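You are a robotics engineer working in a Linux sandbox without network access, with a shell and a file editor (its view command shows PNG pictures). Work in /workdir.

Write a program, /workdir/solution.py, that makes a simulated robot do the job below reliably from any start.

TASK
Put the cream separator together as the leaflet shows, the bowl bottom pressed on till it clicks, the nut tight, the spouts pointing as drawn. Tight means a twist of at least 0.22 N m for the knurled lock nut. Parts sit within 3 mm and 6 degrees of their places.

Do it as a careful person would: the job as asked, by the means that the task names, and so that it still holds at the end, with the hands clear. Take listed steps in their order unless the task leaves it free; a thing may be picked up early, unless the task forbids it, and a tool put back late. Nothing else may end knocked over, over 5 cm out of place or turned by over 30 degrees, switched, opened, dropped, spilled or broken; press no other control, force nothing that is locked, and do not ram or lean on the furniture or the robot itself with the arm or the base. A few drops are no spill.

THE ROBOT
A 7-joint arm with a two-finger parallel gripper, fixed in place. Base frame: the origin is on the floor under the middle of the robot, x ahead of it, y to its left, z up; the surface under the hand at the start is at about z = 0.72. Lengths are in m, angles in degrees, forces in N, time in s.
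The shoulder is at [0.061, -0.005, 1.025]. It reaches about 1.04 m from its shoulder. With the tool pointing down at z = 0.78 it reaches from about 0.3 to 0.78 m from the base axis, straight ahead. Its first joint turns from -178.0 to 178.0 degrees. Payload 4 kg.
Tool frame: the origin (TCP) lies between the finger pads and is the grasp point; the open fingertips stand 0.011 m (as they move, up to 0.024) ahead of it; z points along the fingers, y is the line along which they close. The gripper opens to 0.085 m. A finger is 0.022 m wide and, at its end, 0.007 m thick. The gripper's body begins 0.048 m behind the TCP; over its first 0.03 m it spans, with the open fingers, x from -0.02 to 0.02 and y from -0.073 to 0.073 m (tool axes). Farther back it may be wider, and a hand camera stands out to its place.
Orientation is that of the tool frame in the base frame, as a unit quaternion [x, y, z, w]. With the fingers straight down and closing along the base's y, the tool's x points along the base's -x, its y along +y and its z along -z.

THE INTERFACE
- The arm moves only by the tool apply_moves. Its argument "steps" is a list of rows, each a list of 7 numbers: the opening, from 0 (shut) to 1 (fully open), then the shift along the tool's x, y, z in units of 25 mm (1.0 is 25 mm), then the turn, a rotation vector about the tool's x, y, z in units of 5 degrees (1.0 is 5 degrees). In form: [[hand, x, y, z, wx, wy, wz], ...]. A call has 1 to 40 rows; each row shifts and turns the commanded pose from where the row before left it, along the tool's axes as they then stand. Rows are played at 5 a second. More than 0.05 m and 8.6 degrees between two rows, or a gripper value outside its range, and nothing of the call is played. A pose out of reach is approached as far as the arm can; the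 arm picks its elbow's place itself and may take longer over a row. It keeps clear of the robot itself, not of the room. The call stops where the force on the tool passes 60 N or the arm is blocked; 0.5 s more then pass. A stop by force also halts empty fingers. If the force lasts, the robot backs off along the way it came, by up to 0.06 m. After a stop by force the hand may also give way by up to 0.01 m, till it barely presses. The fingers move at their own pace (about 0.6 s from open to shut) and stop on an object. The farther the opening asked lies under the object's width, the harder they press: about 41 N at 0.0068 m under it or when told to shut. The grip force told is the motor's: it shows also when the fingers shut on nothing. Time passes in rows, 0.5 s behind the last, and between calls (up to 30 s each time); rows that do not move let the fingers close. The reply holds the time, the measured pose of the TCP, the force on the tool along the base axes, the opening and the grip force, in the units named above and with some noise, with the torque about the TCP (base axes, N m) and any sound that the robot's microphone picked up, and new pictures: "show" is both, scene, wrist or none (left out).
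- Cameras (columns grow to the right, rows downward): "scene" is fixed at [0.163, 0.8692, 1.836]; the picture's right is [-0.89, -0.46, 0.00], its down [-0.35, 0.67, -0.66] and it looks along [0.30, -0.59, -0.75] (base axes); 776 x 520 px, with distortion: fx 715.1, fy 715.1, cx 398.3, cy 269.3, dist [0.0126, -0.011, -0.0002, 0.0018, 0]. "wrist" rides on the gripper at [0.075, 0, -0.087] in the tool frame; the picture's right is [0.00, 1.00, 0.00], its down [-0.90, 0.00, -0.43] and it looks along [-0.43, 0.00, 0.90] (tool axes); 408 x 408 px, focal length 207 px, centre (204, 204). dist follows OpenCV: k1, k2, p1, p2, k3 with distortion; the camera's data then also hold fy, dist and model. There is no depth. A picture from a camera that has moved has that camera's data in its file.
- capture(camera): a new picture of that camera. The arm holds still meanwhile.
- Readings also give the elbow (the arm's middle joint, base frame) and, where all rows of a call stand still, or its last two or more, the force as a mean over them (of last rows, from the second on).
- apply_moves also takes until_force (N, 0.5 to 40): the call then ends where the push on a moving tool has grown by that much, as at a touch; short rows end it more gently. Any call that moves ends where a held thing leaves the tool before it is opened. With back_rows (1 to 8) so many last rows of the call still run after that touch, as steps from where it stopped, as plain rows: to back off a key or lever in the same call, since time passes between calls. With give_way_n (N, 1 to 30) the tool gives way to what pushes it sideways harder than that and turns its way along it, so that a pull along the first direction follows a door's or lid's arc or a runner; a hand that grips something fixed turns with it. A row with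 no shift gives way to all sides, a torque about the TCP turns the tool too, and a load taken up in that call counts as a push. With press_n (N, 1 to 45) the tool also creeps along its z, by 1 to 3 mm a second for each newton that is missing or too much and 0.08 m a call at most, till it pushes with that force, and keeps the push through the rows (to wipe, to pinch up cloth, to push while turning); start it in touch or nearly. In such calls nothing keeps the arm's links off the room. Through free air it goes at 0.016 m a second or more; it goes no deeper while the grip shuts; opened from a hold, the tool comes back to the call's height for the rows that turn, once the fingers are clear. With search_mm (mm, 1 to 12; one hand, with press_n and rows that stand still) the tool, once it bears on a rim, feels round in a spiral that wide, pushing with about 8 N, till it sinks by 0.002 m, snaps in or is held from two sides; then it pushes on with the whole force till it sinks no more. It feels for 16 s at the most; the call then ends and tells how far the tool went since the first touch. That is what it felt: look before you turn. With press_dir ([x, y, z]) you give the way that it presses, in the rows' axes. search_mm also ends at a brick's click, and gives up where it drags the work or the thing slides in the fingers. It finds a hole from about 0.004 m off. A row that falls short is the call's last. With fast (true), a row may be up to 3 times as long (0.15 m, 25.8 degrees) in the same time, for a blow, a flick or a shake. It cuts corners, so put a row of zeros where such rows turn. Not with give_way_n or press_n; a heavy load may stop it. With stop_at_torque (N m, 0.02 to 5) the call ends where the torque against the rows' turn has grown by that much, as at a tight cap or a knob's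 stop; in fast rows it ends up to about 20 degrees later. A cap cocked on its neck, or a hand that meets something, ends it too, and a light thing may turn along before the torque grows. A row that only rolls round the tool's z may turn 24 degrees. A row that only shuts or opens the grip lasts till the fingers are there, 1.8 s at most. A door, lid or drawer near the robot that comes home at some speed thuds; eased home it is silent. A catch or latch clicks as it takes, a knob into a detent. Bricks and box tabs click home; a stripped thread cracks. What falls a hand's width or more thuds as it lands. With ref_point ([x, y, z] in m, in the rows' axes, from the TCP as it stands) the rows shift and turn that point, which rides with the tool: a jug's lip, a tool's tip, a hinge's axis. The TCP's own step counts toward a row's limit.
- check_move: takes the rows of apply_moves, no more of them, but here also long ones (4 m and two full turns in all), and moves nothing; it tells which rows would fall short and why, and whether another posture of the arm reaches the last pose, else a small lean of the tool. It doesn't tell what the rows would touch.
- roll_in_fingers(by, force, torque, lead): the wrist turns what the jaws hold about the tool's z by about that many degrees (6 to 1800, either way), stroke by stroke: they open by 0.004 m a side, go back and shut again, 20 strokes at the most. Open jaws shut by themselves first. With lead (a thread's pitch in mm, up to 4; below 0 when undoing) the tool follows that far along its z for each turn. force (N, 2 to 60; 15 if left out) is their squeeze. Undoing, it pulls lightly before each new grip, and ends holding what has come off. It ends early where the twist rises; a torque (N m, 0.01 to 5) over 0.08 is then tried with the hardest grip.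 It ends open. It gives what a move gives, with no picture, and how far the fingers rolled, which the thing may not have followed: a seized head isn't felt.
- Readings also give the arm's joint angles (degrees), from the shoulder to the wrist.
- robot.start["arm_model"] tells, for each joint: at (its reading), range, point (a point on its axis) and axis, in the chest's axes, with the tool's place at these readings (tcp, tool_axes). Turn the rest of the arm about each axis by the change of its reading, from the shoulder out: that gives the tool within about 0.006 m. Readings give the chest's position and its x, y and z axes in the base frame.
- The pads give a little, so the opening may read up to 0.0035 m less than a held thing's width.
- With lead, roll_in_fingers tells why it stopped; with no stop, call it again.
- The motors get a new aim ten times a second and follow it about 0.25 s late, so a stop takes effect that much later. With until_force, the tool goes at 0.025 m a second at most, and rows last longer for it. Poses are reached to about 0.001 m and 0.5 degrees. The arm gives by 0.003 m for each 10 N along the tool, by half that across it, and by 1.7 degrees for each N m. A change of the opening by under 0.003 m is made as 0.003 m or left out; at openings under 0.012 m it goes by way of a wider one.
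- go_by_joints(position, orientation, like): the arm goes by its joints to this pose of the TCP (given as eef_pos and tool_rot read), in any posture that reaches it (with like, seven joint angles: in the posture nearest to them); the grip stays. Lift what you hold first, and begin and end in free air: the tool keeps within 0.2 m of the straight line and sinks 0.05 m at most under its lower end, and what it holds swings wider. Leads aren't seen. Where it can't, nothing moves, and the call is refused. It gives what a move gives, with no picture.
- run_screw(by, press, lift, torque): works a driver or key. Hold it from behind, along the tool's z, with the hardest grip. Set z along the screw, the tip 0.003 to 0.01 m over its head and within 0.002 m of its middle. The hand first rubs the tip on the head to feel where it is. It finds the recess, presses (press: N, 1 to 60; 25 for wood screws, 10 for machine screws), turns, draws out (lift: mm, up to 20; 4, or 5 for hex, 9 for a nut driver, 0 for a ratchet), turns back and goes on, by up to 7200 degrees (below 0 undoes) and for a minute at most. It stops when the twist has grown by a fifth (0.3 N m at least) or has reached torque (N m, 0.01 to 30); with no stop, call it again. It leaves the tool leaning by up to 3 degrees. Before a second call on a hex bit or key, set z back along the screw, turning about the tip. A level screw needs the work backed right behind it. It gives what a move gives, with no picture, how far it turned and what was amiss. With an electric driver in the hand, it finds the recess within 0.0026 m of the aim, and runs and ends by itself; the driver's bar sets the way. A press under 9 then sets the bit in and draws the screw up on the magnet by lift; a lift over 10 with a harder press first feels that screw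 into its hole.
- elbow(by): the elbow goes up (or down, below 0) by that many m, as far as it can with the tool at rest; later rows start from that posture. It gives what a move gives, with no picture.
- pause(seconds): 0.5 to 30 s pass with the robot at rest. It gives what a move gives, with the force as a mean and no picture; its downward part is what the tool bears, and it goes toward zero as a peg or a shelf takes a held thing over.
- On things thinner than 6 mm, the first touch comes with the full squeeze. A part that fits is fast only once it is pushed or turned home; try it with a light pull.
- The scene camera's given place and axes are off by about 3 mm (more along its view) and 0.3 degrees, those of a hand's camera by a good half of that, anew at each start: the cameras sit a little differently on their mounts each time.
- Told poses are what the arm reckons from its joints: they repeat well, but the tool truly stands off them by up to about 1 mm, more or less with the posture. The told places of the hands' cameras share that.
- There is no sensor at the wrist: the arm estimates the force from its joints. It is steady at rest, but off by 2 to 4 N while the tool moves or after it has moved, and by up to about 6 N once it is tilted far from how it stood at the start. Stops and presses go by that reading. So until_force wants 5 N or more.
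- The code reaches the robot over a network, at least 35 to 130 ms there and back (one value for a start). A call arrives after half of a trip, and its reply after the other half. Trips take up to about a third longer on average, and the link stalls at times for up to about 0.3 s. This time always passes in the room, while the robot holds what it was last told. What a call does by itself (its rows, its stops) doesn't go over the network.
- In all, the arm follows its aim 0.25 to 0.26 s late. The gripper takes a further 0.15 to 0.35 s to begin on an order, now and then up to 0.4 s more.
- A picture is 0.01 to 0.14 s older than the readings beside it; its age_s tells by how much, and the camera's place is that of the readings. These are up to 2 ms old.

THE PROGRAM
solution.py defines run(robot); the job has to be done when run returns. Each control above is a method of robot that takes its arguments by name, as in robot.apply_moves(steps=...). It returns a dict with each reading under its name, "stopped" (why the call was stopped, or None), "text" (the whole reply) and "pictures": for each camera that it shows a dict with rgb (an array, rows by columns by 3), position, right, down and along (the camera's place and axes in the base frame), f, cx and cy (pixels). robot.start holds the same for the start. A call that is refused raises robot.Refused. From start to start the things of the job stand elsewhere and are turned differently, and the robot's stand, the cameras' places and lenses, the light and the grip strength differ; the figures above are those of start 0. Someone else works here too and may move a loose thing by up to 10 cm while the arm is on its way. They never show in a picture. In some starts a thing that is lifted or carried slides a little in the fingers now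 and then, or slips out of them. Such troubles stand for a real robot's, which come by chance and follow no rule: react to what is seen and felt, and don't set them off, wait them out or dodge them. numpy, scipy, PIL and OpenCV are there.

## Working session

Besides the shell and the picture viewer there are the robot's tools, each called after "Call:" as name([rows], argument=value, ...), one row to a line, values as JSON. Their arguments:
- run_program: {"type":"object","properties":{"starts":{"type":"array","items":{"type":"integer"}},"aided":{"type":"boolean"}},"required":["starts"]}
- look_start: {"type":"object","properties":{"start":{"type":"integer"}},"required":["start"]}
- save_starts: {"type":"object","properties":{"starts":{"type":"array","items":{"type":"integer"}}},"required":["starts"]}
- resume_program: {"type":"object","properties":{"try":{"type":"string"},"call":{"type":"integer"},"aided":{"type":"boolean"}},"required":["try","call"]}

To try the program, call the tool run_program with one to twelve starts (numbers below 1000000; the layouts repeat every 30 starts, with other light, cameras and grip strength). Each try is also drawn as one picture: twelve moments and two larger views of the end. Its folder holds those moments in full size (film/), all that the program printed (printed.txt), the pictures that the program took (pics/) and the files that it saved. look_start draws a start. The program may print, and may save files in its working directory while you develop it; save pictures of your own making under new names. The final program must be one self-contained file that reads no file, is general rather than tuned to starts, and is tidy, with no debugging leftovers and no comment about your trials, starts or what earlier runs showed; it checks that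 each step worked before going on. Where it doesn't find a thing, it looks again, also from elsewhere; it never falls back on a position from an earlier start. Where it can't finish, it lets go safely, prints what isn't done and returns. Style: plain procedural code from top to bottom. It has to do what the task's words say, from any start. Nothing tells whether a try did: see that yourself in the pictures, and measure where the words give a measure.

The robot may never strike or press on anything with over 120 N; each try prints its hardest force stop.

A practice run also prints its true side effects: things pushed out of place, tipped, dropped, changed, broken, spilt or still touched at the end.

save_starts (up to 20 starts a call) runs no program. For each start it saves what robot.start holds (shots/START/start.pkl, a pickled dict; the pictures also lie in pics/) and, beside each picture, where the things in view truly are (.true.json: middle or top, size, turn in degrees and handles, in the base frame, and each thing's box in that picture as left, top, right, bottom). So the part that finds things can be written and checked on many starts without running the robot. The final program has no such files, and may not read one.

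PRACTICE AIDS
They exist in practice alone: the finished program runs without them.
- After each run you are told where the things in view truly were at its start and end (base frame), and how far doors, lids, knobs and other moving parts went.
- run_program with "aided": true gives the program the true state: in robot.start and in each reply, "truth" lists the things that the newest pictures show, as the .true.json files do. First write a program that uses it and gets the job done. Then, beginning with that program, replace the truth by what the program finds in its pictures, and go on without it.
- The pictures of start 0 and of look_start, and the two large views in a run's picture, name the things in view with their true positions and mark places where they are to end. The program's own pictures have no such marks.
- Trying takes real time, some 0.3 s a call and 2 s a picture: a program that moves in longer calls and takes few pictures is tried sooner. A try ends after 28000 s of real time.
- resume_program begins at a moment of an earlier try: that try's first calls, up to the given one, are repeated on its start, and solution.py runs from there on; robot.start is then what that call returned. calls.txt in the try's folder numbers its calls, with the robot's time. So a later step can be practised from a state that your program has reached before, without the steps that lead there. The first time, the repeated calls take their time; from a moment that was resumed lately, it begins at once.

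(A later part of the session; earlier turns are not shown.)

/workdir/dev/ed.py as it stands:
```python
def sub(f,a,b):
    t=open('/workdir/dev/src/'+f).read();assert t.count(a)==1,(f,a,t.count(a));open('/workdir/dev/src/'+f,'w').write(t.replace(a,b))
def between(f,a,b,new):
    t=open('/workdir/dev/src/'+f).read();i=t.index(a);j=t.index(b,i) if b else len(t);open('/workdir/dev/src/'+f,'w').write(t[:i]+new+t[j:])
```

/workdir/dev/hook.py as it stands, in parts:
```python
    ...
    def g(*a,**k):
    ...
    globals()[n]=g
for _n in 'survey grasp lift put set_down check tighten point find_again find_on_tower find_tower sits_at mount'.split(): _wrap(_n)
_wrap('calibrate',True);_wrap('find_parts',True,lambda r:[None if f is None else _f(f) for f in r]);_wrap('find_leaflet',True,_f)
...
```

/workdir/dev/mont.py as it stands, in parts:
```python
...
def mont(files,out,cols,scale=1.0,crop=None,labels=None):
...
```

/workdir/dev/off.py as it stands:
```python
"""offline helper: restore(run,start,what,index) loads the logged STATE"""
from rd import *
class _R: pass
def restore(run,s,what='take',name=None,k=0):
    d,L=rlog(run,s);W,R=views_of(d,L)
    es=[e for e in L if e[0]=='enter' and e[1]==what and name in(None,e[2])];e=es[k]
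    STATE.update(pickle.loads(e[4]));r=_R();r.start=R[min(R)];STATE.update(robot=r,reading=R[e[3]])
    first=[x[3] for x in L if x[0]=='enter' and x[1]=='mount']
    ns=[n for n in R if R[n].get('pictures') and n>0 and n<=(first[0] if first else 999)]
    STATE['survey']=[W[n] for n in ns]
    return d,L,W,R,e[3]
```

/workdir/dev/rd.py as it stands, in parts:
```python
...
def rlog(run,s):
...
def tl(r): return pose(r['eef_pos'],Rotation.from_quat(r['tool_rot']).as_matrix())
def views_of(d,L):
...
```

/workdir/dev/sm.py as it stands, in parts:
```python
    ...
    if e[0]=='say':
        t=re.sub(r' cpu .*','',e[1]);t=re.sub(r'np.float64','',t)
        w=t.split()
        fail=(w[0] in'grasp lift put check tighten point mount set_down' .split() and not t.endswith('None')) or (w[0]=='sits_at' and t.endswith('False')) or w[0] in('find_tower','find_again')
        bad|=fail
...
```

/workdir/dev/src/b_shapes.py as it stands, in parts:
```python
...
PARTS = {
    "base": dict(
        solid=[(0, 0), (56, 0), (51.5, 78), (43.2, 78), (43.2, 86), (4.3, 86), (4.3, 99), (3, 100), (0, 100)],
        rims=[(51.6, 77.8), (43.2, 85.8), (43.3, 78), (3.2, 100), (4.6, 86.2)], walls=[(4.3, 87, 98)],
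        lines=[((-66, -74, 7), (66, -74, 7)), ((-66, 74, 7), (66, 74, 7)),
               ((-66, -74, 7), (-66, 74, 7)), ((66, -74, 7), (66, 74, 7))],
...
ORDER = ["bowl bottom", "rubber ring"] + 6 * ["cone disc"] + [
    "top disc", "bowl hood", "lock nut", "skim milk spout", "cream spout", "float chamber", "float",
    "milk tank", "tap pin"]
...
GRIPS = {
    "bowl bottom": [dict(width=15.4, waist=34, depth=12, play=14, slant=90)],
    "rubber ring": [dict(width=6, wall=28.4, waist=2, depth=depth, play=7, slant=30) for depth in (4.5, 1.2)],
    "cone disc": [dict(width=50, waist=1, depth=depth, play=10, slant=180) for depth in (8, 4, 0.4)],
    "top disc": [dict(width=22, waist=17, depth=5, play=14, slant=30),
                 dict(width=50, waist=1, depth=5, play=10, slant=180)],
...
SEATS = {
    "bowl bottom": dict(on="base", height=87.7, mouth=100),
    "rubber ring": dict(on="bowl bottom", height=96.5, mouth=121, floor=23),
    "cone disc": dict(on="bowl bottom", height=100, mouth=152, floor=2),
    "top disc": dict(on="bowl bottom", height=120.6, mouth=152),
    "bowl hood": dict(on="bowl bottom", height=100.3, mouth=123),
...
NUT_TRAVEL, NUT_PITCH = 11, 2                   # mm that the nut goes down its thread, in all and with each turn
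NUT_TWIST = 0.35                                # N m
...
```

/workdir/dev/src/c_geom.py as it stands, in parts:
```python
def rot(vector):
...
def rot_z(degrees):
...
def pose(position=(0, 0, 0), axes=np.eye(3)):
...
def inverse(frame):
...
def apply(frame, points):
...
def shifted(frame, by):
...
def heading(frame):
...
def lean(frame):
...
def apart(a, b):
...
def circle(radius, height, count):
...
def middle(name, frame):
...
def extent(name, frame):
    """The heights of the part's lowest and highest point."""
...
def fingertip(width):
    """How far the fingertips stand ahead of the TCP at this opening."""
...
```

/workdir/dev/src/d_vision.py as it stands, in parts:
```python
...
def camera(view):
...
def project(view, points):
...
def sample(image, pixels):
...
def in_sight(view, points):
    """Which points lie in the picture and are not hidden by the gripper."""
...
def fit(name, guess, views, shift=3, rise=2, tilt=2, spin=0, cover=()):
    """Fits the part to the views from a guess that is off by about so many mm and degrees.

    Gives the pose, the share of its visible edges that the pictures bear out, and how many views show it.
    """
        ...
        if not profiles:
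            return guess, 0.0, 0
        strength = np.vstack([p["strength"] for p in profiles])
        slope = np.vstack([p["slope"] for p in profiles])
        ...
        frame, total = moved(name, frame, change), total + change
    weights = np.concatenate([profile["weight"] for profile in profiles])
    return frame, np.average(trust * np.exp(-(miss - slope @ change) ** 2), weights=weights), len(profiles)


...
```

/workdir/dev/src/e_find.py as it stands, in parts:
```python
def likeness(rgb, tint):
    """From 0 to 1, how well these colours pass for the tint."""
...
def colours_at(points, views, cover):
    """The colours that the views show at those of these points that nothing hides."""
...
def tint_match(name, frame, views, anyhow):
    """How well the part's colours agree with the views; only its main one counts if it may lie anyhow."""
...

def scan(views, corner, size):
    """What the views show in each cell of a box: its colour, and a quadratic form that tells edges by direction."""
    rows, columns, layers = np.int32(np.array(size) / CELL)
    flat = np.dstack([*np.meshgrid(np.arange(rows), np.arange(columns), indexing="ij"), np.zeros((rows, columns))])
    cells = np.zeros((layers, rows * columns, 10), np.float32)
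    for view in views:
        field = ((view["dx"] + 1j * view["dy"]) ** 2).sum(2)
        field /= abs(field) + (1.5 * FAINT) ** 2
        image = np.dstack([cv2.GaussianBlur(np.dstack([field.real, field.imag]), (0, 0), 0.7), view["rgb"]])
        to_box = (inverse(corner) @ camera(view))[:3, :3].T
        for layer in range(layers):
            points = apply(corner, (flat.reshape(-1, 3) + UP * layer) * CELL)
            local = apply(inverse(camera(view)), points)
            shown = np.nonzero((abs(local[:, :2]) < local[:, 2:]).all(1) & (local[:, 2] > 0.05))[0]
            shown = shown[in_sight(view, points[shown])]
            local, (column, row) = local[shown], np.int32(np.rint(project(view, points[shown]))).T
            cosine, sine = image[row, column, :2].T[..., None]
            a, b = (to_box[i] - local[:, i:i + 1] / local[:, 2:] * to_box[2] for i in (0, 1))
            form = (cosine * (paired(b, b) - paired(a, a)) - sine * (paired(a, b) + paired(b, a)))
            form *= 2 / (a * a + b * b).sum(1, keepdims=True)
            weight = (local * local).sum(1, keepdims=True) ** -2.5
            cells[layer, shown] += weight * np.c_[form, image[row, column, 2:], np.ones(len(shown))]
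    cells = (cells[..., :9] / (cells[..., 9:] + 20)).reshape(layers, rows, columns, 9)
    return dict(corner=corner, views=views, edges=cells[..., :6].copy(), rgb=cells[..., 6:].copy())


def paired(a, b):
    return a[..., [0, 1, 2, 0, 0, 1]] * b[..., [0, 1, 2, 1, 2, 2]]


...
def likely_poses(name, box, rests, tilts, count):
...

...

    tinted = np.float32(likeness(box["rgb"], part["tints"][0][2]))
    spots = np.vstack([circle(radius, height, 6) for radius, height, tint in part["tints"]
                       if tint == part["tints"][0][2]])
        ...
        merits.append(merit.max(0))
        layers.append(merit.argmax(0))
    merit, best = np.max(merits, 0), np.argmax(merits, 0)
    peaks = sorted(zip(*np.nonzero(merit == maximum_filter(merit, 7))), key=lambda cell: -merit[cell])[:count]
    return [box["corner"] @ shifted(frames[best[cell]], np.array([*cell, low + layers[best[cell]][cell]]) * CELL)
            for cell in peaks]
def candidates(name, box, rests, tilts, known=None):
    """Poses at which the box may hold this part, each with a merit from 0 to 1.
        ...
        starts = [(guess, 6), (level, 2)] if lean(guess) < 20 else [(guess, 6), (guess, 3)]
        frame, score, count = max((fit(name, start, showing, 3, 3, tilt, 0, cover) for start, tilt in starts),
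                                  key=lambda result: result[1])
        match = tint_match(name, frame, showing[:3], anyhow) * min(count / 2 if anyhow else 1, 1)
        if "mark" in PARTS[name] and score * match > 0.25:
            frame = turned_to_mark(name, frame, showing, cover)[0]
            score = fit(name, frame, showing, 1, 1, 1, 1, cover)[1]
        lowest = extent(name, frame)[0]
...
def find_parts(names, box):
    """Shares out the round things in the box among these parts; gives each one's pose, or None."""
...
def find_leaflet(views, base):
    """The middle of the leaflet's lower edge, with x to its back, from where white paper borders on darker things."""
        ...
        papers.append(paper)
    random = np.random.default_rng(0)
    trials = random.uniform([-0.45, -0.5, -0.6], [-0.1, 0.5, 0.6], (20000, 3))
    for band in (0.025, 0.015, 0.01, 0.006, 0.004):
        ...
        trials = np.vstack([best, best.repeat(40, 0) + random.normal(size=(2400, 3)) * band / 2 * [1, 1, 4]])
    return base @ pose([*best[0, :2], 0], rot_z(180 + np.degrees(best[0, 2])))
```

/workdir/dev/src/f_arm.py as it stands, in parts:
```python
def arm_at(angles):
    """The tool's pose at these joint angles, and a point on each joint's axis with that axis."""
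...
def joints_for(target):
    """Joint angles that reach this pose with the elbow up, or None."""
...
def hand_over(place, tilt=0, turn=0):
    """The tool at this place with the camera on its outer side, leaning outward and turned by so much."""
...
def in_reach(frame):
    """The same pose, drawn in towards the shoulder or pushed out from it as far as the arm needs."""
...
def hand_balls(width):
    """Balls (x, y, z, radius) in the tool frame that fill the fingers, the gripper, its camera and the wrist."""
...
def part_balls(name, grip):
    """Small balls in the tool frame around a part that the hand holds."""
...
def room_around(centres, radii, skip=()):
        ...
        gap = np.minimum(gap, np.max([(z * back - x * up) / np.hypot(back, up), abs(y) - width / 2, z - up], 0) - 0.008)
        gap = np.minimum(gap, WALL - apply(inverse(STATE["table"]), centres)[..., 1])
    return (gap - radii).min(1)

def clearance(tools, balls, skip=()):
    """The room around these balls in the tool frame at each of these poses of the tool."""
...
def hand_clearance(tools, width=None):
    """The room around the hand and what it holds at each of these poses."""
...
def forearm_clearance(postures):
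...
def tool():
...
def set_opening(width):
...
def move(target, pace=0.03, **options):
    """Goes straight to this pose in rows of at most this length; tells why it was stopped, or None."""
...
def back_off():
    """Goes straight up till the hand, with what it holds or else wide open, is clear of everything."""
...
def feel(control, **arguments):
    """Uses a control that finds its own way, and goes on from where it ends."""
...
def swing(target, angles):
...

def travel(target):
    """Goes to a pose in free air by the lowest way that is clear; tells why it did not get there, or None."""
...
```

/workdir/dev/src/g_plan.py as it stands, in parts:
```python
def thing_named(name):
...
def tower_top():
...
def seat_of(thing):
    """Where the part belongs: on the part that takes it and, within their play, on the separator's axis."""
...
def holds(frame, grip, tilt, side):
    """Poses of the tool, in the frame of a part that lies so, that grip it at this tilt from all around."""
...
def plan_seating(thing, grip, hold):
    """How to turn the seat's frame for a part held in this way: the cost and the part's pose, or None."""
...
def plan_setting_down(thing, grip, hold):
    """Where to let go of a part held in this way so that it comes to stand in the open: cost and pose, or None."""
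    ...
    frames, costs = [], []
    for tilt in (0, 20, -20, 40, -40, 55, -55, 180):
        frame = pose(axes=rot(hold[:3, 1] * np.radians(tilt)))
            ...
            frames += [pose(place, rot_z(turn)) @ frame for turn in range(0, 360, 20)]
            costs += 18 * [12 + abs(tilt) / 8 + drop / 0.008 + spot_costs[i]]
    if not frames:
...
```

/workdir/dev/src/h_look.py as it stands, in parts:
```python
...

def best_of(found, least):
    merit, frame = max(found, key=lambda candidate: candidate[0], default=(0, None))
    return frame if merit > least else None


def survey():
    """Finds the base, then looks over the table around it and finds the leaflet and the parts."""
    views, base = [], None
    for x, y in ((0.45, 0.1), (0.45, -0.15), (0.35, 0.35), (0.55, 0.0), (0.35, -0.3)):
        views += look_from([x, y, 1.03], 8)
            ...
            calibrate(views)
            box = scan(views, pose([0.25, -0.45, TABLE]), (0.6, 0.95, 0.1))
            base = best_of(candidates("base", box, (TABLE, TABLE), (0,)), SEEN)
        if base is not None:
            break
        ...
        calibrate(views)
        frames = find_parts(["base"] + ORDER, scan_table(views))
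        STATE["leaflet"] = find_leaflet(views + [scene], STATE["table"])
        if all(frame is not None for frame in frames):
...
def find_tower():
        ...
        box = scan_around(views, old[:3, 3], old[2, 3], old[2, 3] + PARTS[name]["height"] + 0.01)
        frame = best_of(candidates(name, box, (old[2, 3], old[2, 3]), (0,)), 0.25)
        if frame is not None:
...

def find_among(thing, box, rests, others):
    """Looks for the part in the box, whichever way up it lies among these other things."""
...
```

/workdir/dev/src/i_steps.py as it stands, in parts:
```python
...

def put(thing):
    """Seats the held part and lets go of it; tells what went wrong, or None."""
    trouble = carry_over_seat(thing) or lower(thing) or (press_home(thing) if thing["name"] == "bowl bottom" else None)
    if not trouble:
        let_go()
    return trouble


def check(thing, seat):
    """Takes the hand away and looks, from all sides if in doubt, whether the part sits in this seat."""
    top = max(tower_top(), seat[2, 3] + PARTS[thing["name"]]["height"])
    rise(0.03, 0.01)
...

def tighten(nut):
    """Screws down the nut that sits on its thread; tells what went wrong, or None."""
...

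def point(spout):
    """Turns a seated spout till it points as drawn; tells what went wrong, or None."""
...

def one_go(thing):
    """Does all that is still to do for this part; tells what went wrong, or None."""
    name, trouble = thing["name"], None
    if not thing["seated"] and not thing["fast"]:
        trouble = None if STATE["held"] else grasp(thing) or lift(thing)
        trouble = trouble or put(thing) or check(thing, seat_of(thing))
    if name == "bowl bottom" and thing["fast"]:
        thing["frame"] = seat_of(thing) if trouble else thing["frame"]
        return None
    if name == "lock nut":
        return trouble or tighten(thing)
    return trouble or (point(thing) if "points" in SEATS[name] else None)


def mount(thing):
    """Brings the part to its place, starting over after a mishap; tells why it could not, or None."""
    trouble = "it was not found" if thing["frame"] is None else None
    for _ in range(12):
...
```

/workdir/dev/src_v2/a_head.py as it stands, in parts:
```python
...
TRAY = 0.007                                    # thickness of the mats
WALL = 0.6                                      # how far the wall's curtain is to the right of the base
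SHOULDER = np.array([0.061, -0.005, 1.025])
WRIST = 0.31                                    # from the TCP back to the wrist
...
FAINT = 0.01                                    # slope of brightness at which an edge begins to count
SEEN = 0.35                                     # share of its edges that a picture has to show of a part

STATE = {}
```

View /workdir/runs/021_start11/film.png

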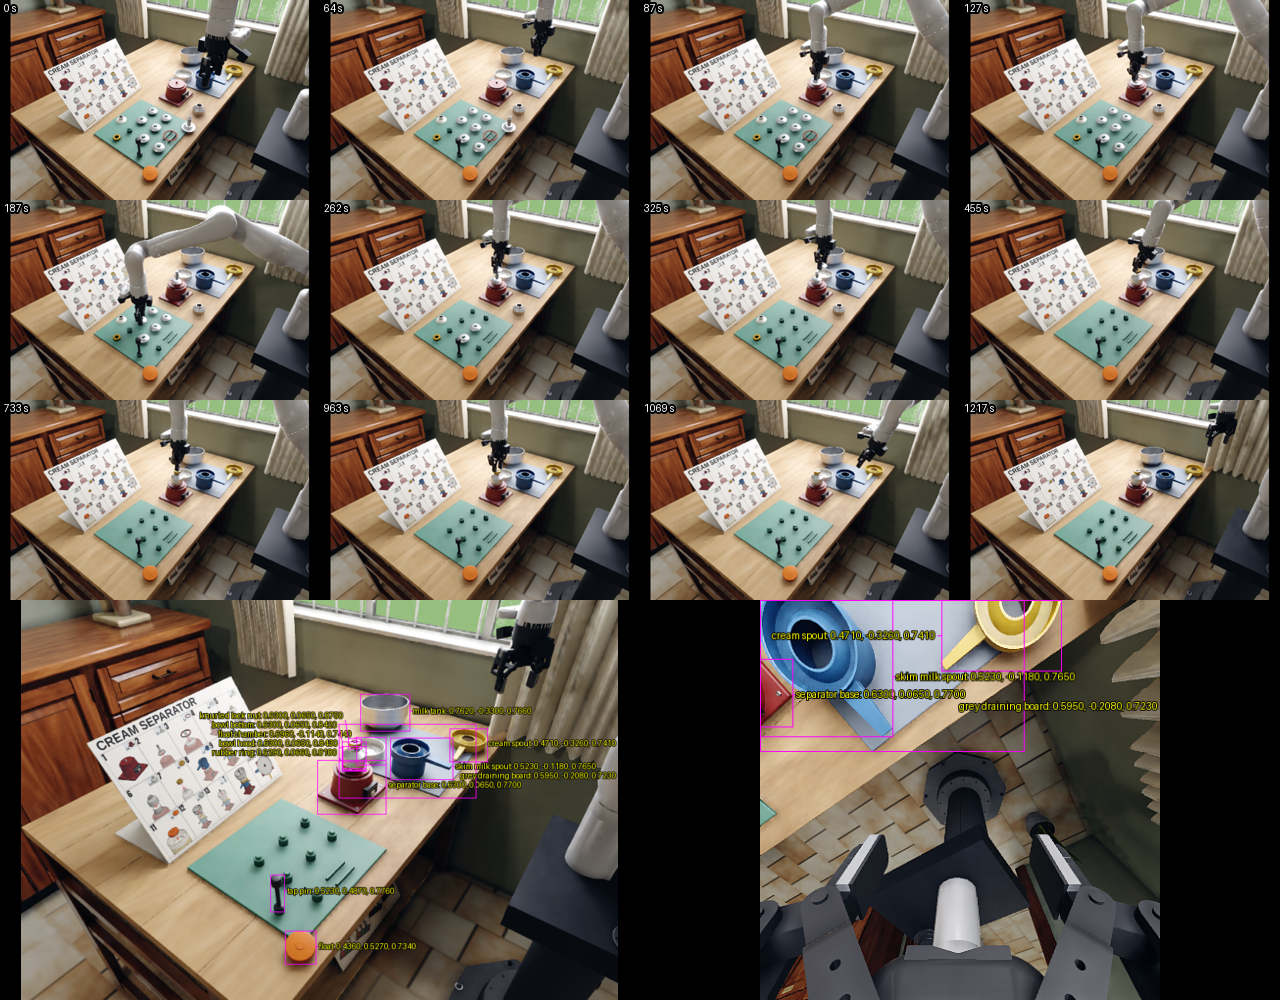

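```bash
cd /workdir/dev; cat > t22.py <<'E'
from off import *
import glob
d,L=rlog(21,22);W,R=views_of(d,L)
print([(n,t['centre'],t['tilt']) for n in R for t in R[n].get('truth',[]) if t['name']=='float' and n in(384,401,425,475)])
for p in sorted(glob.glob('/workdir/runs/0[12]*/log.pkl')):
    run,s=p.split('/')[3].split('_start');run=int(run)
    if run<18: continue
    d,L,W,R,n=restore(run,s,'mount');T=inverse(STATE['table']);best=[]
    for n,r in R.items():
        b=hand_balls(r['width']);P=apply(T@tl(r),b[:,:3]);i=(P[:,1]+b[:,3]).argmax()
        best.append((round(P[i,1]+b[i,3],3),n,np.round(P[i],2).tolist(),np.round(apply(T,np.array(r['elbow'])),2).tolist()))
    print(run,s,*max(best),'elbow max y',max(b[3][1] for b in best)) if max(best)[0]>0.53 else 0
    if (run,s)==(21,'11'): print(sorted(best)[::-1][:8])
E
python3 t22.py | sed 's/np.float64//g'
```

```text
[(401, [0.574, 0.507, 0.729], 0), (425, [0.681, 0.466, 0.735], 0), (475, [0.68, 0.464, 0.735], 0)]
19 0 0.575 339 [0.13, 0.54, 0.21] [0.31, 0.22, 0.51] elbow max y 0.22
19 1 0.589 351 [0.12, 0.55, 0.35] [0.38, 0.22, 0.58] elbow max y 0.23
19 13 0.569 416 [-0.04, 0.54, 0.24] [0.27, 0.19, 0.46] elbow max y 0.21
19 2 0.544 334 [0.15, 0.51, 0.17] [0.27, 0.26, 0.58] elbow max y 0.26
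19 5 0.547 407 [-0.04, 0.51, 0.26] [0.24, 0.24, 0.46] elbow max y 0.25
20 3 0.546 405 [-0.1, 0.51, 0.26] [0.2, 0.28, 0.55] elbow max y 0.3
20 4 0.548 375 [0.13, 0.51, 0.17] [0.34, 0.3, 0.6] elbow max y 0.3
20 6 0.547 334 [0.04, 0.53, 0.2] [0.25, 0.27, 0.56] elbow max y 0.28
21 11 0.572 556 [0.09, 0.54, 0.49] [0.36, 0.28, 0.6] elbow max y 0.28
[((0.572), 556, [0.09, 0.54, 0.49], [0.36, 0.28, 0.6]), ((0.564), 572, [0.26, 0.53, 0.32], [0.47, 0.22, 0.69]), ((0.554), 574, [0.11, 0.52, 0.31], [0.38, 0.26, 0.63]), ((0.525), 563, [0.21, 0.49, 0.32], [0.46, 0.2, 0.69]), ((0.496), 565, [0.06, 0.46, 0.31], [0.36, 0.24, 0.63]), ((0.467), 550, [0.17, 0.46, 0.15], [0.37, 0.18, 0.65]), ((0.456), 554, [0.21, 0.42, 0.33], [0.48, 0.16, 0.71]), ((0.453), 558, [0.05, 0.42, 0.32], [0.38, 0.2, 0.66])]
21 18 0.567 377 [0.11, 0.52, 0.43] [0.31, 0.29, 0.54] elbow max y 0.3
21 20 0.553 421 [-0.01, 0.52, 0.27] [0.27, 0.21, 0.46] elbow max y 0.24
```

```bash
cd /workdir/dev; cat > t22.py <<'E'
from off import *
d,L,W,R,n=restore(21,11,'mount');T=STATE['table'];ims=[]
ns=[n for n in R if n and R[n].get('pictures') and apply(inverse(T),tl(R[n])[:3,3])[1]>0.3];print(ns)
def draw(v,k):
    im=cv2.resize(np.uint8(255*v['rgb'][:,:,::-1]**0.7),None,fx=k,fy=k)
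    for y,col in((0.5,(0,255,0)),(0.55,(0,255,255)),(0.6,(0,0,255))):
        P=apply(T,np.array([[x,y,0] for x in np.arange(-0.4,0.61,0.05)]));ok=apply(inverse(camera(v)),P)[:,2]>0.05
        for i,u in enumerate(project(v,P)*k):
            if ok[i]: cv2.circle(im,(int(u[0]),int(u[1])),5 if i in(8,12) else 2,col,-1)
    cv2.putText(im,str(v['n']),(3,14),0,0.5,(0,255,255),1);return im
mont([draw(W[n],1) for n in ns[:2]+ns[-6:]],'m1.png',4)
d,L,W,R,n=restore(21,22,'mount','float')
mont([show('float',pose([0.6807,0.465,0.727]),W[n],300,zoom=1.4) for n in (473,475,477,479)]+[show('float',pose([0.5741,0.5068,0.720]),W[n],300,zoom=1.4) for n in (401,403,405,407)],'m2.png',4)
E
python3 t22.py
```

```text
[14, 16, 545, 550, 554, 556, 558, 561, 563, 565, 570, 572, 574, 576]
```

View /workdir/dev/m1.png

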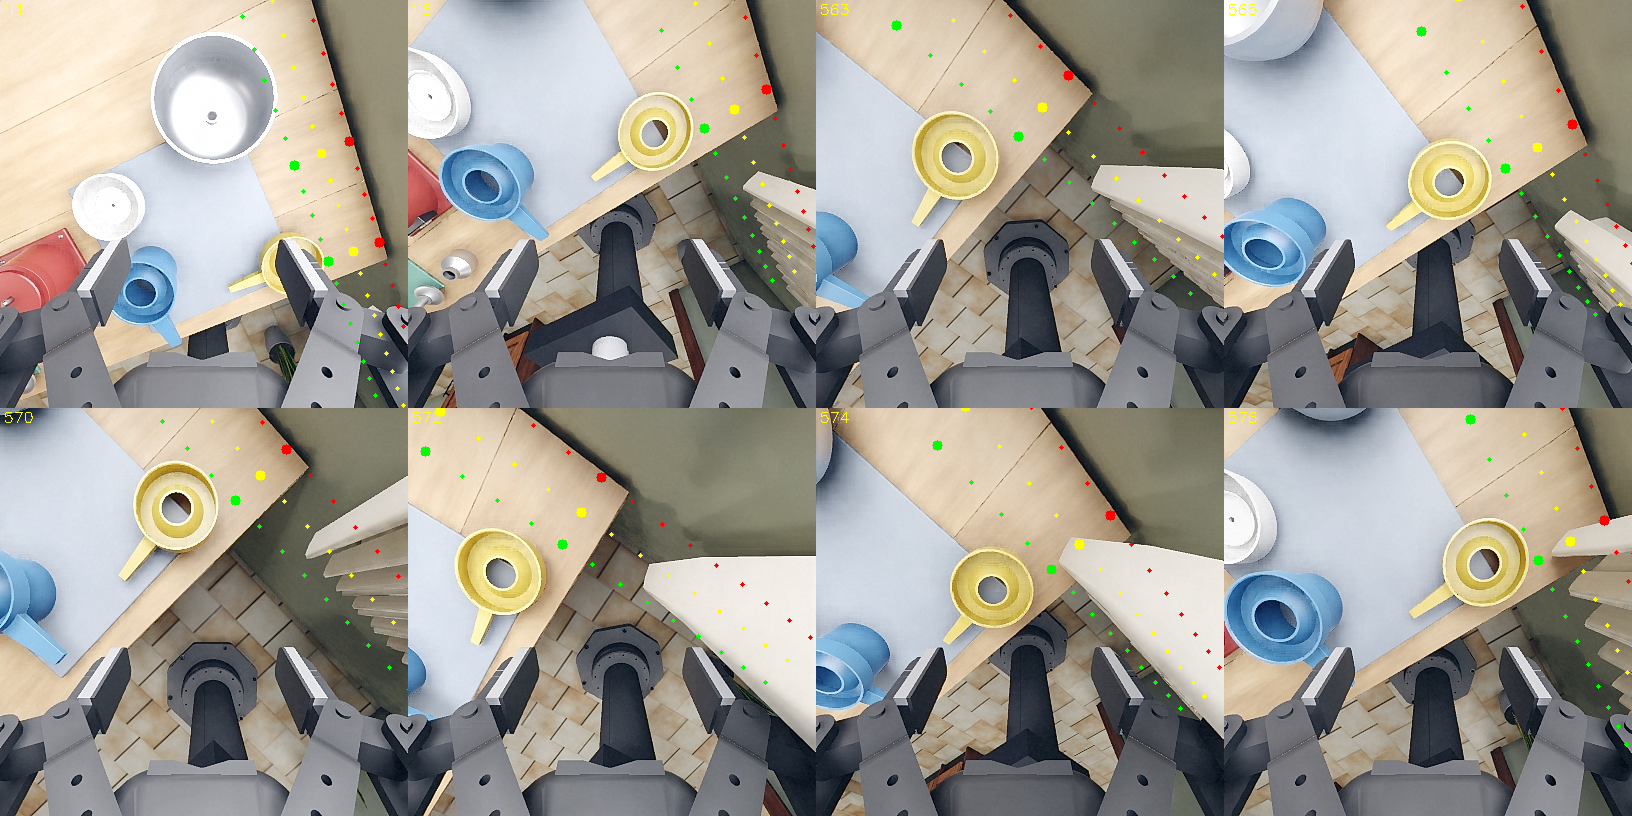

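View /workdir/dev/m2.png

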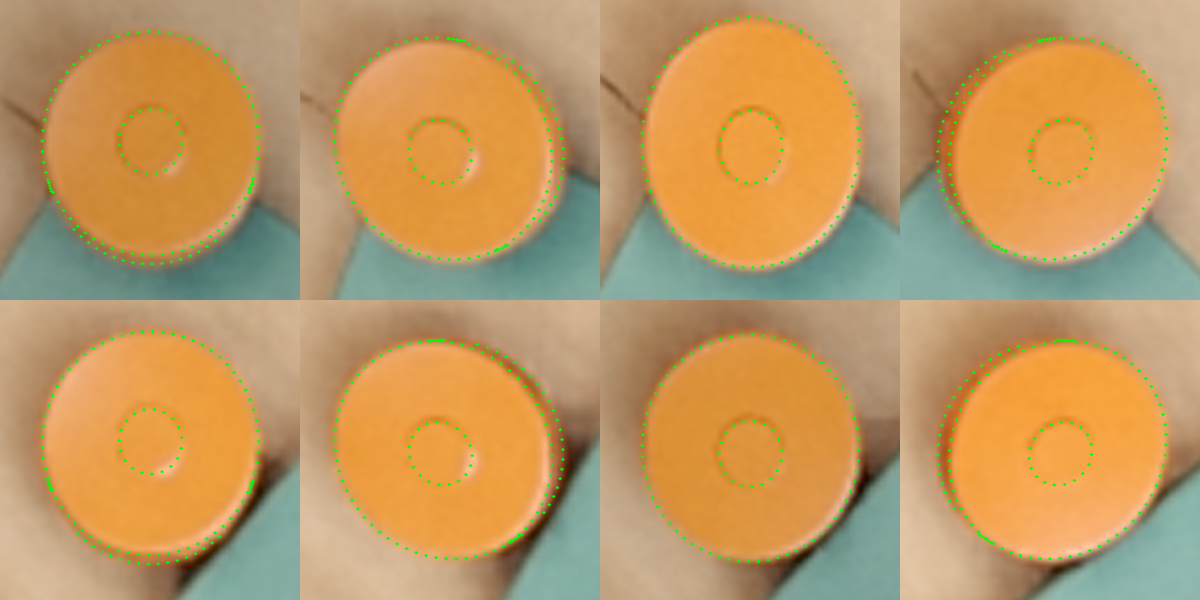

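```bash
cd /workdir/dev; cat > t22.py <<'E'
from off import *
import resource
d,L,W,R,n=restore(21,11,'mount');T=STATE['table']
A=np.zeros((3,3));b=np.zeros(3)
for n,u in ((16,(338,186)),(563,(278,183)),(565,(334,228)),(570,(307,145))):
    v=W[n];c=inverse(T)@camera(v);r=c[:3,:3]@np.r_[(np.array(u)-v['centre'])/v['focal'],1];r/=np.linalg.norm(r);M=np.eye(3)-np.outer(r,r);A+=M;b+=M@c[:3,3]
print(np.linalg.solve(A,b))
m=lambda:resource.getrusage(0).ru_maxrss//1024
vs=STATE['survey'][:9];print(m())
find_leaflet(vs,T);print('leaflet',m())
box=scan_table(vs);print('scan',m());candidates('float',box,(0.72,0.727),(0,));print(m())
E
python3 t22.py
```

```text
[0.32406885 0.51813687 0.01802209]
197
leaflet 433
scan 491
563
```

```bash
cd /workdir/dev; python3 - <<'E'
from ed import *
# memory
between('e_find.py','def scan(','def paired','''def scan(views, corner, size):
    """What the views show in each cell of a box: its colour, and a quadratic form that tells edges by direction."""
    rows, columns, layers = np.int32(np.array(size) / CELL)
    flat = np.dstack([*np.meshgrid(np.arange(rows), np.arange(columns), indexing="ij"), np.zeros((rows, columns))])
    images = []
    for view in views:
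        field = ((view["dx"] + 1j * view["dy"]) ** 2).sum(2)
        field /= abs(field) + (1.5 * FAINT) ** 2
        images.append(cv2.GaussianBlur(np.dstack([field.real, field.imag]), (0, 0), 0.7))
    box = np.zeros((layers, rows, columns, 9), np.float16)
    for layer in range(layers):
        points, cells = apply(corner, (flat.reshape(-1, 3) + UP * layer) * CELL), np.zeros((rows * columns, 10))
        for view, image in zip(views, images):
            local = apply(inverse(camera(view)), points)
            shown = np.nonzero((abs(local[:, :2]) < local[:, 2:]).all(1) & (local[:, 2] > 0.05))[0]
            shown = shown[in_sight(view, points[shown])]
            local, (column, row) = local[shown], np.int32(np.rint(project(view, points[shown]))).T
            cosine, sine = image[row, column].T[..., None]
            to_box = (inverse(corner) @ camera(view))[:3, :3].T
            a, b = (to_box[i] - local[:, i:i + 1] / local[:, 2:] * to_box[2] for i in (0, 1))
            form = (cosine * (paired(b, b) - paired(a, a)) - sine * (paired(a, b) + paired(b, a)))
            form *= 2 / (a * a + b * b).sum(1, keepdims=True)
            weight = (local * local).sum(1, keepdims=True) ** -2.5
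            cells[shown] += weight * np.c_[form, view["rgb"][row, column], np.ones(len(shown))]
        box[layer] = (cells[:, :9] / (cells[:, 9:] + 20)).reshape(rows, columns, 9)
    return dict(corner=corner, views=views, edges=np.float32(box[..., :6]), rgb=box[..., 6:].copy())


''')
sub('e_find.py','''    box = np.zeros((layers, rows, columns, 9), np.float16)
''','''    edges, rgb = np.zeros((layers, rows, columns, 6), np.float32), np.zeros((layers, rows, columns, 3), np.float16)
''')
sub('e_find.py','''        box[layer] = (cells[:, :9] / (cells[:, 9:] + 20)).reshape(rows, columns, 9)
    return dict(corner=corner, views=views, edges=np.float32(box[..., :6]), rgb=box[..., 6:].copy())
''','''        edges[layer], rgb[layer] = np.split((cells[:, :9] / (cells[:, 9:] + 20)).reshape(rows, columns, 9), [6], 2)
    return dict(corner=corner, views=views, edges=edges, rgb=rgb)
''')
sub('e_find.py','''    tinted = np.float32(likeness(box["rgb"], part["tints"][0][2]))
''','''    tinted = np.array([np.float32(likeness(np.float32(layer), part["tints"][0][2])) for layer in box["rgb"]])
''')
sub('e_find.py','layers.append(merit.argmax(0))','layers.append(np.uint8(merit.argmax(0)))')
sub('e_find.py','np.array([*cell, low + layers[best[cell]][cell]]) * CELL)','np.array([*cell, low + int(layers[best[cell]][cell])]) * CELL)')
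between('e_find.py','''    random = np.random.default_rng(0)
    trials = random.uniform([-0.45''','    return base @ pose','''
    def contrast(trials, points):
        turned = np.exp(1j * (trials[:, 2:] + np.pi)) * (points[:, 0] + 1j * points[:, 1])
        local = np.dstack([turned.real + trials[:, :1], turned.imag + trials[:, 1:2], 0 * turned.real + points[:, 2]])
        merit = 0
        for view, paper in zip(views, papers):
            inner, outer = np.split(sample(paper, project(view, apply(base, local))), 2, 1)
            merit += np.nansum(np.clip(inner - outer, -0.12, 0.12) * inner, 1) * (3 if view["tool"] is None else 1)
        return merit

    random = np.random.default_rng(0)
    trials = random.uniform([-0.45, -0.5, -0.6], [-0.1, 0.5, 0.6], (20000, 3))
    for band in (0.025, 0.015, 0.01, 0.006, 0.004):
        points = np.vstack([outline + band * inward, outline - band * inward])
        best = trials[np.argsort(-np.concatenate([contrast(some, points) for some in np.array_split(trials, 10)]))[:60]]
        trials = np.vstack([best, best.repeat(40, 0) + random.normal(size=(2400, 3)) * band / 2 * [1, 1, 4]])
''')
sub('h_look.py','''        frames = find_parts(["base"] + ORDER, scan_table(views))
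''','''        frames = find_parts(["base"] + ORDER, scan_table(views))
''')
sub('h_look.py','''            box = scan(views, pose([0.25, -0.45, TABLE]), (0.6, 0.95, 0.1))
            base = best_of(candidates("base", box, (TABLE, TABLE), (0,)), SEEN)
''','''            base = best_of(candidates("base", scan(views, *ahead), (TABLE, TABLE), (0,)), SEEN)
''')
sub('h_look.py','''    views, base = [], None
''','''    views, base, ahead = [], None, (pose([0.25, -0.45, TABLE]), (0.6, 0.95, 0.1))
''')
# curtain
sub('a_head.py','''WALL = 0.6                                      # how far the wall's curtain is to the right of the base
''','''WALL, CURTAINS = 0.6, 0.48                      # how far the wall and its curtains are to the right of the base
WINDOW = (-0.35, 0.27)                          # the stretch between the curtains, towards the base's front
''')
sub('f_arm.py','''        gap = np.minimum(gap, WALL - apply(inverse(STATE["table"]), centres)[..., 1])
''','''        front, right, _ = np.moveaxis(apply(inverse(STATE["table"]), centres), 2, 0)
        beside = np.minimum(front - WINDOW[0], WINDOW[1] - front)
        gap = np.minimum(gap, np.minimum(WALL - right, np.maximum(CURTAINS - right, beside)))
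''')
# telltale rim
sub('d_vision.py','''    Gives the pose, the share of its visible edges that the pictures bear out, and how many views show it.''','''    Gives the pose, the share of its visible edges that the pictures bear out, and that of its second rim alone.''')
sub('d_vision.py','''    weights = np.concatenate([profile["weight"] for profile in profiles])
    return frame, np.average(trust * np.exp(-(miss - slope @ change) ** 2), weights=weights), len(profiles)''','''    weight, edge = (np.concatenate([p[key] for p in profiles]) for key in ("weight", "edge"))
    borne = trust * np.exp(-(miss - slope @ change) ** 2)
    return frame, np.average(borne, weights=weight), borne[edge == 1].sum() / (weight[edge == 1].sum() + 3)''')
t=open('src/d_vision.py').read().replace('return guess, 0.0, 0\n','return guess, 0.0, 0.0\n');open('src/d_vision.py','w').write(t)
sub('e_find.py','frame, score, count = max(','frame, score, inner = max(')
sub('e_find.py','''        match = tint_match(name, frame, showing[:3], anyhow) * min(count / 2 if anyhow else 1, 1)
''','''        match = tint_match(name, frame, showing[:3], anyhow)
        if anyhow:
            match *= min(len(showing) / 2, 1) * (1.2 if lean(frame) < 25 and inner > 0.15 else 1)
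''')
between('h_look.py','def find_among','','''def lying_among(thing, box, rests, others):
    """The merit and the pose of the best match for the part in the box, any way up among these other things."""
    known = [(other["name"], other["frame"]) for other in others if other is not thing and other["frame"] is not None]
    slant = max(grip["slant"] for grip in GRIPS[thing["name"]])
    leans = [range(0, 49, 12), range(60, 109, 12), range(120, 181, 12)][:3 if slant > 90 else 2]
    return best_of([one for tilts in leans for one in candidates(thing["name"], box, rests, tilts, known)])


def lying_on_tower(thing):
    """The merit and the pose of the best match for the part in its seat, or askew over it."""
    name, seat = thing["name"], seat_of(thing)
    top = max(tower_top(), seat[2, 3])
    views = look_around(seat[:3, 3], top + PARTS[name]["height"] + 0.04)
    if sits_at(thing, seat, views):
        thing["seated"] = name != "bowl bottom"
        return 1.0, thing["frame"]
    box = scan_around(views, seat[:3, 3], seat[2, 3] - 0.006, top + PARTS[name]["height"] + 0.03)
    return lying_among(thing, box, (seat[2, 3] - 0.003, top), [])


def find_again(thing):
    """Looks for a part on the separator if it was lost there, around where it was last, then all over the table."""
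    last, found = thing["frame"], []
    thing.update(frame=None, seated=False)
    set_opening(SPAN)
    if last is not None and apart(last, seat_of(thing)) < 0.06:
        found.append(lying_on_tower(thing))
    for shift in (None, 0.03, -0.03) if last is not None else (0.03, -0.03):
        if best_of(found)[0] < CERTAIN:
            views = look_around(last[:3, 3], 0.93) if shift is None else sweep(shift)
            box = scan_around(views, last[:3, 3], TABLE, TABLE + 0.14) if shift is None else scan_table(views)
            found.append(lying_among(thing, box, (TABLE, TABLE + 0.033), STATE["things"]))
    thing["frame"] = best_of(found)[1]
    return thing["frame"] is not None
''')
sub('h_look.py','''def best_of(found, least):
    merit, frame = max(found, key=lambda candidate: candidate[0], default=(0, None))
    return frame if merit > least else None
''','''def best_of(found):
    return max([(0.3, None), *found], key=lambda candidate: candidate[0])
''')
sub('h_look.py','(TABLE, TABLE), (0,)), SEEN)','(TABLE, TABLE), (0,)))[1]')
sub('h_look.py','(old[2, 3], old[2, 3]), (0,)), 0.25)','(old[2, 3], old[2, 3]), (0,)))[1]')
sub('a_head.py','''SEEN = 0.35                                     # share of its edges that a picture has to show of a part
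''','''SEEN, CERTAIN = 0.35, 0.47                      # share of its edges that shows a part where expected, or anywhere
''')
# travel
between('f_arm.py','def travel(','','''def way_to(target, upright):
    """Poses and postures on the lowest clear way to the target, with the hand upright halfway if asked; or None."""
    start, ways = tool(), []
    for height in (0, 0.9, 0.96, 1.02, 1.08, 1.14, 1.2)[upright:]:
        leave, come = ([in_reach(at_height(end, height))] * bool(height > end[2, 3] + 0.01) for end in (start, target))
        halfway = [in_reach(hand_over([*(start + target)[:2, 3] / 2, height]))] if upright else []
        stops = leave + halfway + come + [target]
        angles = [None if stop is None else joints_for(stop) for stop in stops]
        if all(a is not None for a in angles):
            legs = zip([STATE["reading"]["joint angles"]] + angles, angles)
            postures = np.vstack([np.linspace(a, b, 30) for a, b in legs])
            path = np.array([arm_at(posture)[0] for posture in postures])
            room = np.minimum(hand_clearance(path), forearm_clearance(postures))
            near_ends = [room[i] + 0.1 * np.linalg.norm(path[:, :2, 3] - path[i, :2, 3], axis=1) for i in (0, -1)]
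            ways.append(((room - np.minimum(np.min(near_ends, 0), 0.025)).min(), list(zip(stops, angles))))
            if ways[-1][0] > -0.003:
                break
    return max([(-0.015, None), *ways], key=lambda way: way[0])[1]


def travel(target):
    """Goes to a pose in free air; tells why it did not get there, or None."""
    if target is None or hand_clearance([target])[0] < -0.002:
        return "there is no room for the hand"
    for upright in (False, True):
        way = way_to(target, upright)
        trouble = None if way else "refused: there is no clear way"
        for stop, angles in way or []:
            trouble = trouble or swing(stop, angles)
        if trouble is None or "refused" not in trouble:
            break
    return trouble
''')
# nut, ring
between('i_steps.py','def tighten','def point','''def centre(ring):
    """Pinches the seated ring flush with the rim of the bowl bottom, both ways; tells what went wrong, or None."""
    seat, width = seat_of(ring), 2 * PARTS["bowl bottom"]["radius"] + 0.5 * MM
    place = seat[:3, 3] + UP * (fingertip(width) - 0.5 * MM)
    back_off()
    set_opening(width + 0.015)
    trouble = travel(hand_over(place + UP * 0.06, 0, -45))
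    if trouble:
        return trouble
    move(hand_over(place + UP * 0.012, 0, -45), 0.01, until_force=7)
    for turn in (-45, 45):
        move(hand_over(place, 0, turn), 0.003, until_force=7)
        set_opening(width)
        set_opening(width + 0.015)
    return check(ring, seat)


def tighten(nut):
    """Screws down the nut that sits on its thread; tells what went wrong, or None."""
    grip, seat = GRIPS[nut["name"]][0], shifted(seat_of(nut), -UP * NUT_TRAVEL * MM)
    place = seat[:3, 3] + UP * (0.0055 + fingertip(grip["width"] * MM))
    open_for(grip)
    trouble = travel(hand_over(place + UP * 0.035))
    if trouble:
        return trouble
    move(hand_over(place), 0.005, until_force=7)
    if nut["fast"]:
        feel("roll_in_fingers", by=-400, force=40, lead=-NUT_PITCH)
    for _ in range(6):
        move(pose(place, rot_z(heading(tool() @ DOWN))) @ DOWN, 0.005)
        stopped = feel("roll_in_fingers", by=900, force=15, torque=NUT_TWIST, lead=NUT_PITCH)["stopped"]
        if stopped and "torque" in stopped:
            nut["fast"] = True
            return check(nut, seat)
    return "it did not get tight"


''')
between('i_steps.py','def one_go','def mount','''def one_go(thing):
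    """Does all that is still to do for this part; tells what went wrong, or None."""
    name, trouble = thing["name"], None
    if name == "rubber ring":
        near = not STATE["held"] and np.linalg.norm((thing["frame"] - seat_of(thing))[:3, 3]) < 0.009
        return (None if near else put(thing)) or centre(thing)
    if not thing["seated"] and not thing["fast"]:
        trouble = put(thing) or check(thing, seat_of(thing))
    if name == "bowl bottom" and thing["fast"]:
        thing["frame"] = seat_of(thing) if trouble else thing["frame"]
        return None
    if name == "lock nut":
        return trouble or tighten(thing)
    return trouble or (point(thing) if "points" in SEATS[name] else None)


''')
between('i_steps.py','def put(','def check','''def put(thing):
    """Takes the part unless it is held, seats it and lets go of it; tells what went wrong, or None."""
    trouble = None if STATE["held"] else grasp(thing) or lift(thing)
    trouble = trouble or carry_over_seat(thing) or lower(thing)
    trouble = trouble or (press_home(thing) if thing["name"] == "bowl bottom" else None)
    if not trouble:
        let_go()
    return trouble


''')
t=open('hook.py').read().replace('find_again find_on_tower find_tower','centre find_again find_tower');open('hook.py','w').write(t)
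t=open('sm.py').read().replace("put check","put check centre");open('sm.py','w').write(t)
E
python3 t22.py
cat > t24.py <<'E'
from off import *
for run,s in [(20,3),(20,4),(20,6),(20,7),(21,18),(21,19),(21,20),(21,21),(21,22),(21,11),(21,17),(19,2)]:
    d,L,W,R,n=restore(run,s,'mount');f=thing_named('float')['frame']
    sh=sorted([v for v in STATE['survey'] if in_sight(v,apply(f,PARTS['float']['points'])).mean()>0.3],key=lambda v:apart(camera(v),f))[:4]
    a=fit('float',f,sh,3,3,2);b=fit('float',f@pose(UP*0.015)@DOWN,sh,3,3,2);c=fit('float',shifted(f,[0.004,0.0,0]),sh,.01,.01,.01)
    print(run,s,np.round([a[1],a[2],b[1],c[2]],2))
E
python3 t24.py
```

```text
[0.32406885 0.51813687 0.01802209]
196
leaflet 224
scan 339
339
20 3 [0.64 0.26 0.69 0.1 ]
20 4 [0.7  0.21 0.77 0.13]
20 6 [0.66 0.38 0.72 0.04]
20 7 [0.63 0.22 0.7  0.15]
21 18 [0.67 0.21 0.73 0.06]
21 19 [0.65 0.38 0.71 0.07]
21 20 [0.69 0.27 0.75 0.06]
21 21 [0.56 0.17 0.65 0.09]
21 22 [0.62 0.32 0.69 0.08]
21 11 [0.66 0.29 0.71 0.03]
21 17 [0.66 0.27 0.71 0.06]
19 2 [0.6  0.36 0.65 0.11]
```

```bash
cd /workdir/dev; python3 - <<'E'
from ed import *
sub('e_find.py','(1.2 if lean(frame) < 25 and inner > 0.15 else 1)','(1.25 if lean(frame) < 25 and inner > 0.12 else 1)')
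E
cat > t25.py <<'E'
"""fallen poses: t25.py name:tilt ..."""
from off import *
import time
rng=np.random.default_rng(1)
def drop(th,tilt):
    nm=th['name'];th['frame']=None
    while 1:
        p=apply(STATE['table'],np.array([rng.uniform(-0.15,0.2),rng.uniform(-0.45,0.2),0]))
        f=pose(p,rot_z(rng.uniform(0,360))@rot([0,np.radians(tilt),0]));f=shifted(f,p-middle(nm,f));c=colours_at(p[None]+UP*0.004,STATE['survey'],[])
        wood=len(c) and np.median(c[:,0]/c[:,1])>1.04
        f=shifted(f,UP*(TABLE+TRAY*(not wood)-extent(nm,f)[0]))
        if clearance([f],part_balls(nm,np.eye(4)))[0]>0.002: th['frame']=f;return
if __name__=='__main__':
  for a in sys.argv[1:]:
    nm,tilt=a.split(':');o=[]
    for run,s in [(21,18),(21,19),(21,20),(20,3),(20,4)]:
        d,L,W,R,n=restore(run,s,'mount',nm,3 if nm=='cone disc' else 0);th=next(t for t in STATE['things'] if t['name']==nm and not t['done'])
        for k in range(2):
            drop(th,float(tilt));t=time.time();g,h=plan_grip(th,STATE['survey'])
            if g is None: o.append('NONE');continue
            e=plan_seating(th,g,h);sd=None if e else plan_setting_down(th,g,h)
            o.append(f"{lean(th['frame']@h@DOWN):.0f}>"+(f"seat{lean(h@DOWN):.0f}" if e else f"sd{lean(sd[1]):.0f}/{lean(sd[1]@h@DOWN):.0f}"))
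    print(a,*o,f'{time.time()-t:.0f}s',flush=True)
E
(python3 t25.py "cone disc:0" "cone disc:160" "top disc:0" "top disc:125" "top disc:180" "rubber ring:0" "lock nut:90" > a.txt & python3 t25.py "float:180" "float:90" "bowl hood:180" "bowl hood:90" "tap pin:90" "bowl bottom:110" > b.txt; wait); cat a.txt b.txt
```

```text
cone disc:0 0>seat0 0>seat0 0>seat0 0>seat0 0>seat0 0>seat0 0>seat0 0>seat0 0>seat0 NONE 1s
cone disc:160 42>sd55/65 5>sd180/15 40>sd55/65 40>sd55/65 13>sd180/30 40>sd55/65 40>sd55/65 8>sd180/15 8>sd180/15 20>sd180/0 1s
top disc:0 0>seat0 10>seat10 0>seat0 0>seat0 10>seat10 10>seat10 0>seat0 0>seat0 0>seat0 0>seat0 0s
top disc:125 20>sd40/65 20>sd40/65 10>sd55/65 5>sd55/65 20>sd40/65 27>sd40/65 5>sd55/65 5>sd55/65 5>sd55/65 36>sd40/50 1s
top disc:180 0>sd180/0 15>sd180/15 0>sd180/0 0>sd180/0 30>sd180/30 0>sd180/0 0>sd180/0 0>sd180/0 0>sd180/0 0>sd180/0 1s
rubber ring:0 0>seat0 0>seat0 0>seat0 0>seat0 NONE 0>seat0 NONE NONE 0>seat0 0>seat0 1s
lock nut:90 61>seat30 10>sd20/70 NONE 61>seat30 61>seat30 60>seat30 60>seat30 15>sd20/55 61>seat30 61>seat30 4s
float:180 0>sd180/0 0>sd180/0 0>sd180/0 0>sd180/0 15>sd180/15 0>sd180/0 0>sd180/0 0>sd180/0 15>sd180/15 15>sd180/15 1s
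float:90 0>sd20/70 31>sd55/65 61>seat30 0>sd20/70 10>sd20/70 0>sd20/70 60>seat30 0>sd55/35 61>seat30 30>sd20/40 4s
bowl hood:180 60>sd55/65 60>sd55/65 60>sd55/65 0>sd180/0 60>sd55/65 60>sd55/65 60>sd55/65 0>sd180/0 60>sd55/65 60>sd55/65 2s
bowl hood:90 0>sd20/70 0>sd20/70 61>seat30 0>sd20/70 0>sd20/70 15>sd20/55 0>sd20/70 0>sd20/70 64>seat30 0>sd20/70 2s
tap pin:90 NONE 30>seat60 15>seat75 0>sd20/70 15>seat75 30>seat60 NONE 30>seat60 NONE 0>sd20/70 1s
bowl bottom:110 35>sd0/75 36>sd0/75 36>sd0/75 22>sd20/70 NONE 20>sd20/70 NONE NONE 20>sd20/70 NONE 0s
```

```bash
cd /workdir/dev; python3 - <<'E'
from ed import *
sub('g_plan.py','for tilt in (0, 20, -20, 40, -40, 55, -55, 180):','for tilt in (0, 20, -20, 40, -40, 52, -52, 64, -64, 180):')
sub('g_plan.py','12 + abs(tilt) / 8 + drop','12 + abs(tilt) / 6 + drop')
t=open('t25.py').read()
t=t.replace("if g is None: o.append('NONE');continue","""if g is None:
                f=th['frame'];near=sorted((round(clearance([f],part_balls(nm,np.eye(4)),[x for x in STATE['things']+STATE['racks'] if x is not y])[0]*1000),y['name']) for y in STATE['things']+STATE['racks'] if y is not th)[:2]
                best=min((c,k,t) for k,g in enumerate(GRIPS[nm]) for t in (0,10,20,30,-15,-30,45,60,75,90,-45,-60,-75,-90) if abs(t)<=g['slant'] for c in cost_of_taking(th,g,f@holds(f,g,t,1),STATE['survey']))
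                o.append(f"NONE[{np.round(f[:3,3],3).tolist()} {near} {best[0]:.0f} g{best[1]} t{best[2]}]");continue""")
open('t25.py','w').write(t)
E
(python3 t25.py "cone disc:160" "rubber ring:0" "rubber ring:0" "float:180" > a.txt & python3 t25.py "tap pin:90" "tap pin:90" "bowl bottom:110" > b.txt; wait); cat a.txt b.txt
```

```text
cone disc:160 25>sd64/71 29>sd64/71 27>sd64/71 25>sd64/71 5>sd180/15 25>sd64/71 27>sd64/71 13>sd180/15 5>sd180/15 25>sd64/71 2s
rubber ring:0 0>seat0 0>seat0 NONE[[0.61, 0.512, 0.727] [(5, 'top disc'), (45, 'peg')] 3 g1 t0] 0>seat0 NONE[[0.684, 0.41, 0.72] [(25, 'top disc'), (45, 'lock nut')] 3 g1 t0] 0>seat0 0>seat0 0>seat0 20>seat20 NONE[[0.777, 0.395, 0.72] [(2, 'float'), (6, 'base')] 5 g1 t0] 1s
rubber ring:0 0>seat0 0>seat0 0>seat0 0>seat0 0>seat0 0>seat0 0>seat0 0>seat0 0>seat0 0>seat0 0s
float:180 45>sd64/71 45>sd64/71 45>sd64/71 45>sd64/71 45>sd64/71 45>sd64/71 45>sd64/71 60>sd64/56 45>sd64/71 45>sd64/71 1s
tap pin:90 NONE[[0.521, -0.191, 0.737] [(33, 'base'), (87, 'skim milk spout')] 3 g1 t-90] 15>seat75 NONE[[0.717, 0.087, 0.73] [(9, 'base'), (69, 'bowl bottom')] 7 g1 t-90] 30>seat60 15>seat75 0>sd20/70 NONE[[0.39, 0.057, 0.73] [(47, 'base'), (101, 'skim milk spout')] 2 g1 t-75] 15>seat75 NONE[[0.812, 0.209, 0.73] [(28, 'base'), (28, 'bowl bottom')] 100 g1 t-90] NONE[[0.729, 0.187, 0.73] [(22, 'base'), (60, 'bowl bottom')] 0 g1 t90] 1s
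tap pin:90 30>seat60 10>sd20/70 10>sd20/70 15>seat75 NONE[[0.539, -0.176, 0.73] [(20, 'base'), (83, 'skim milk spout')] 5 g1 t-90] 30>seat60 15>seat75 0>sd20/70 30>seat60 15>seat75 1s
bowl bottom:110 35>sd0/75 20>sd20/70 36>sd0/75 20>sd20/70 22>sd20/70 22>sd20/70 20>sd40/50 22>sd20/70 20>sd20/70 35>sd0/75 2s
```

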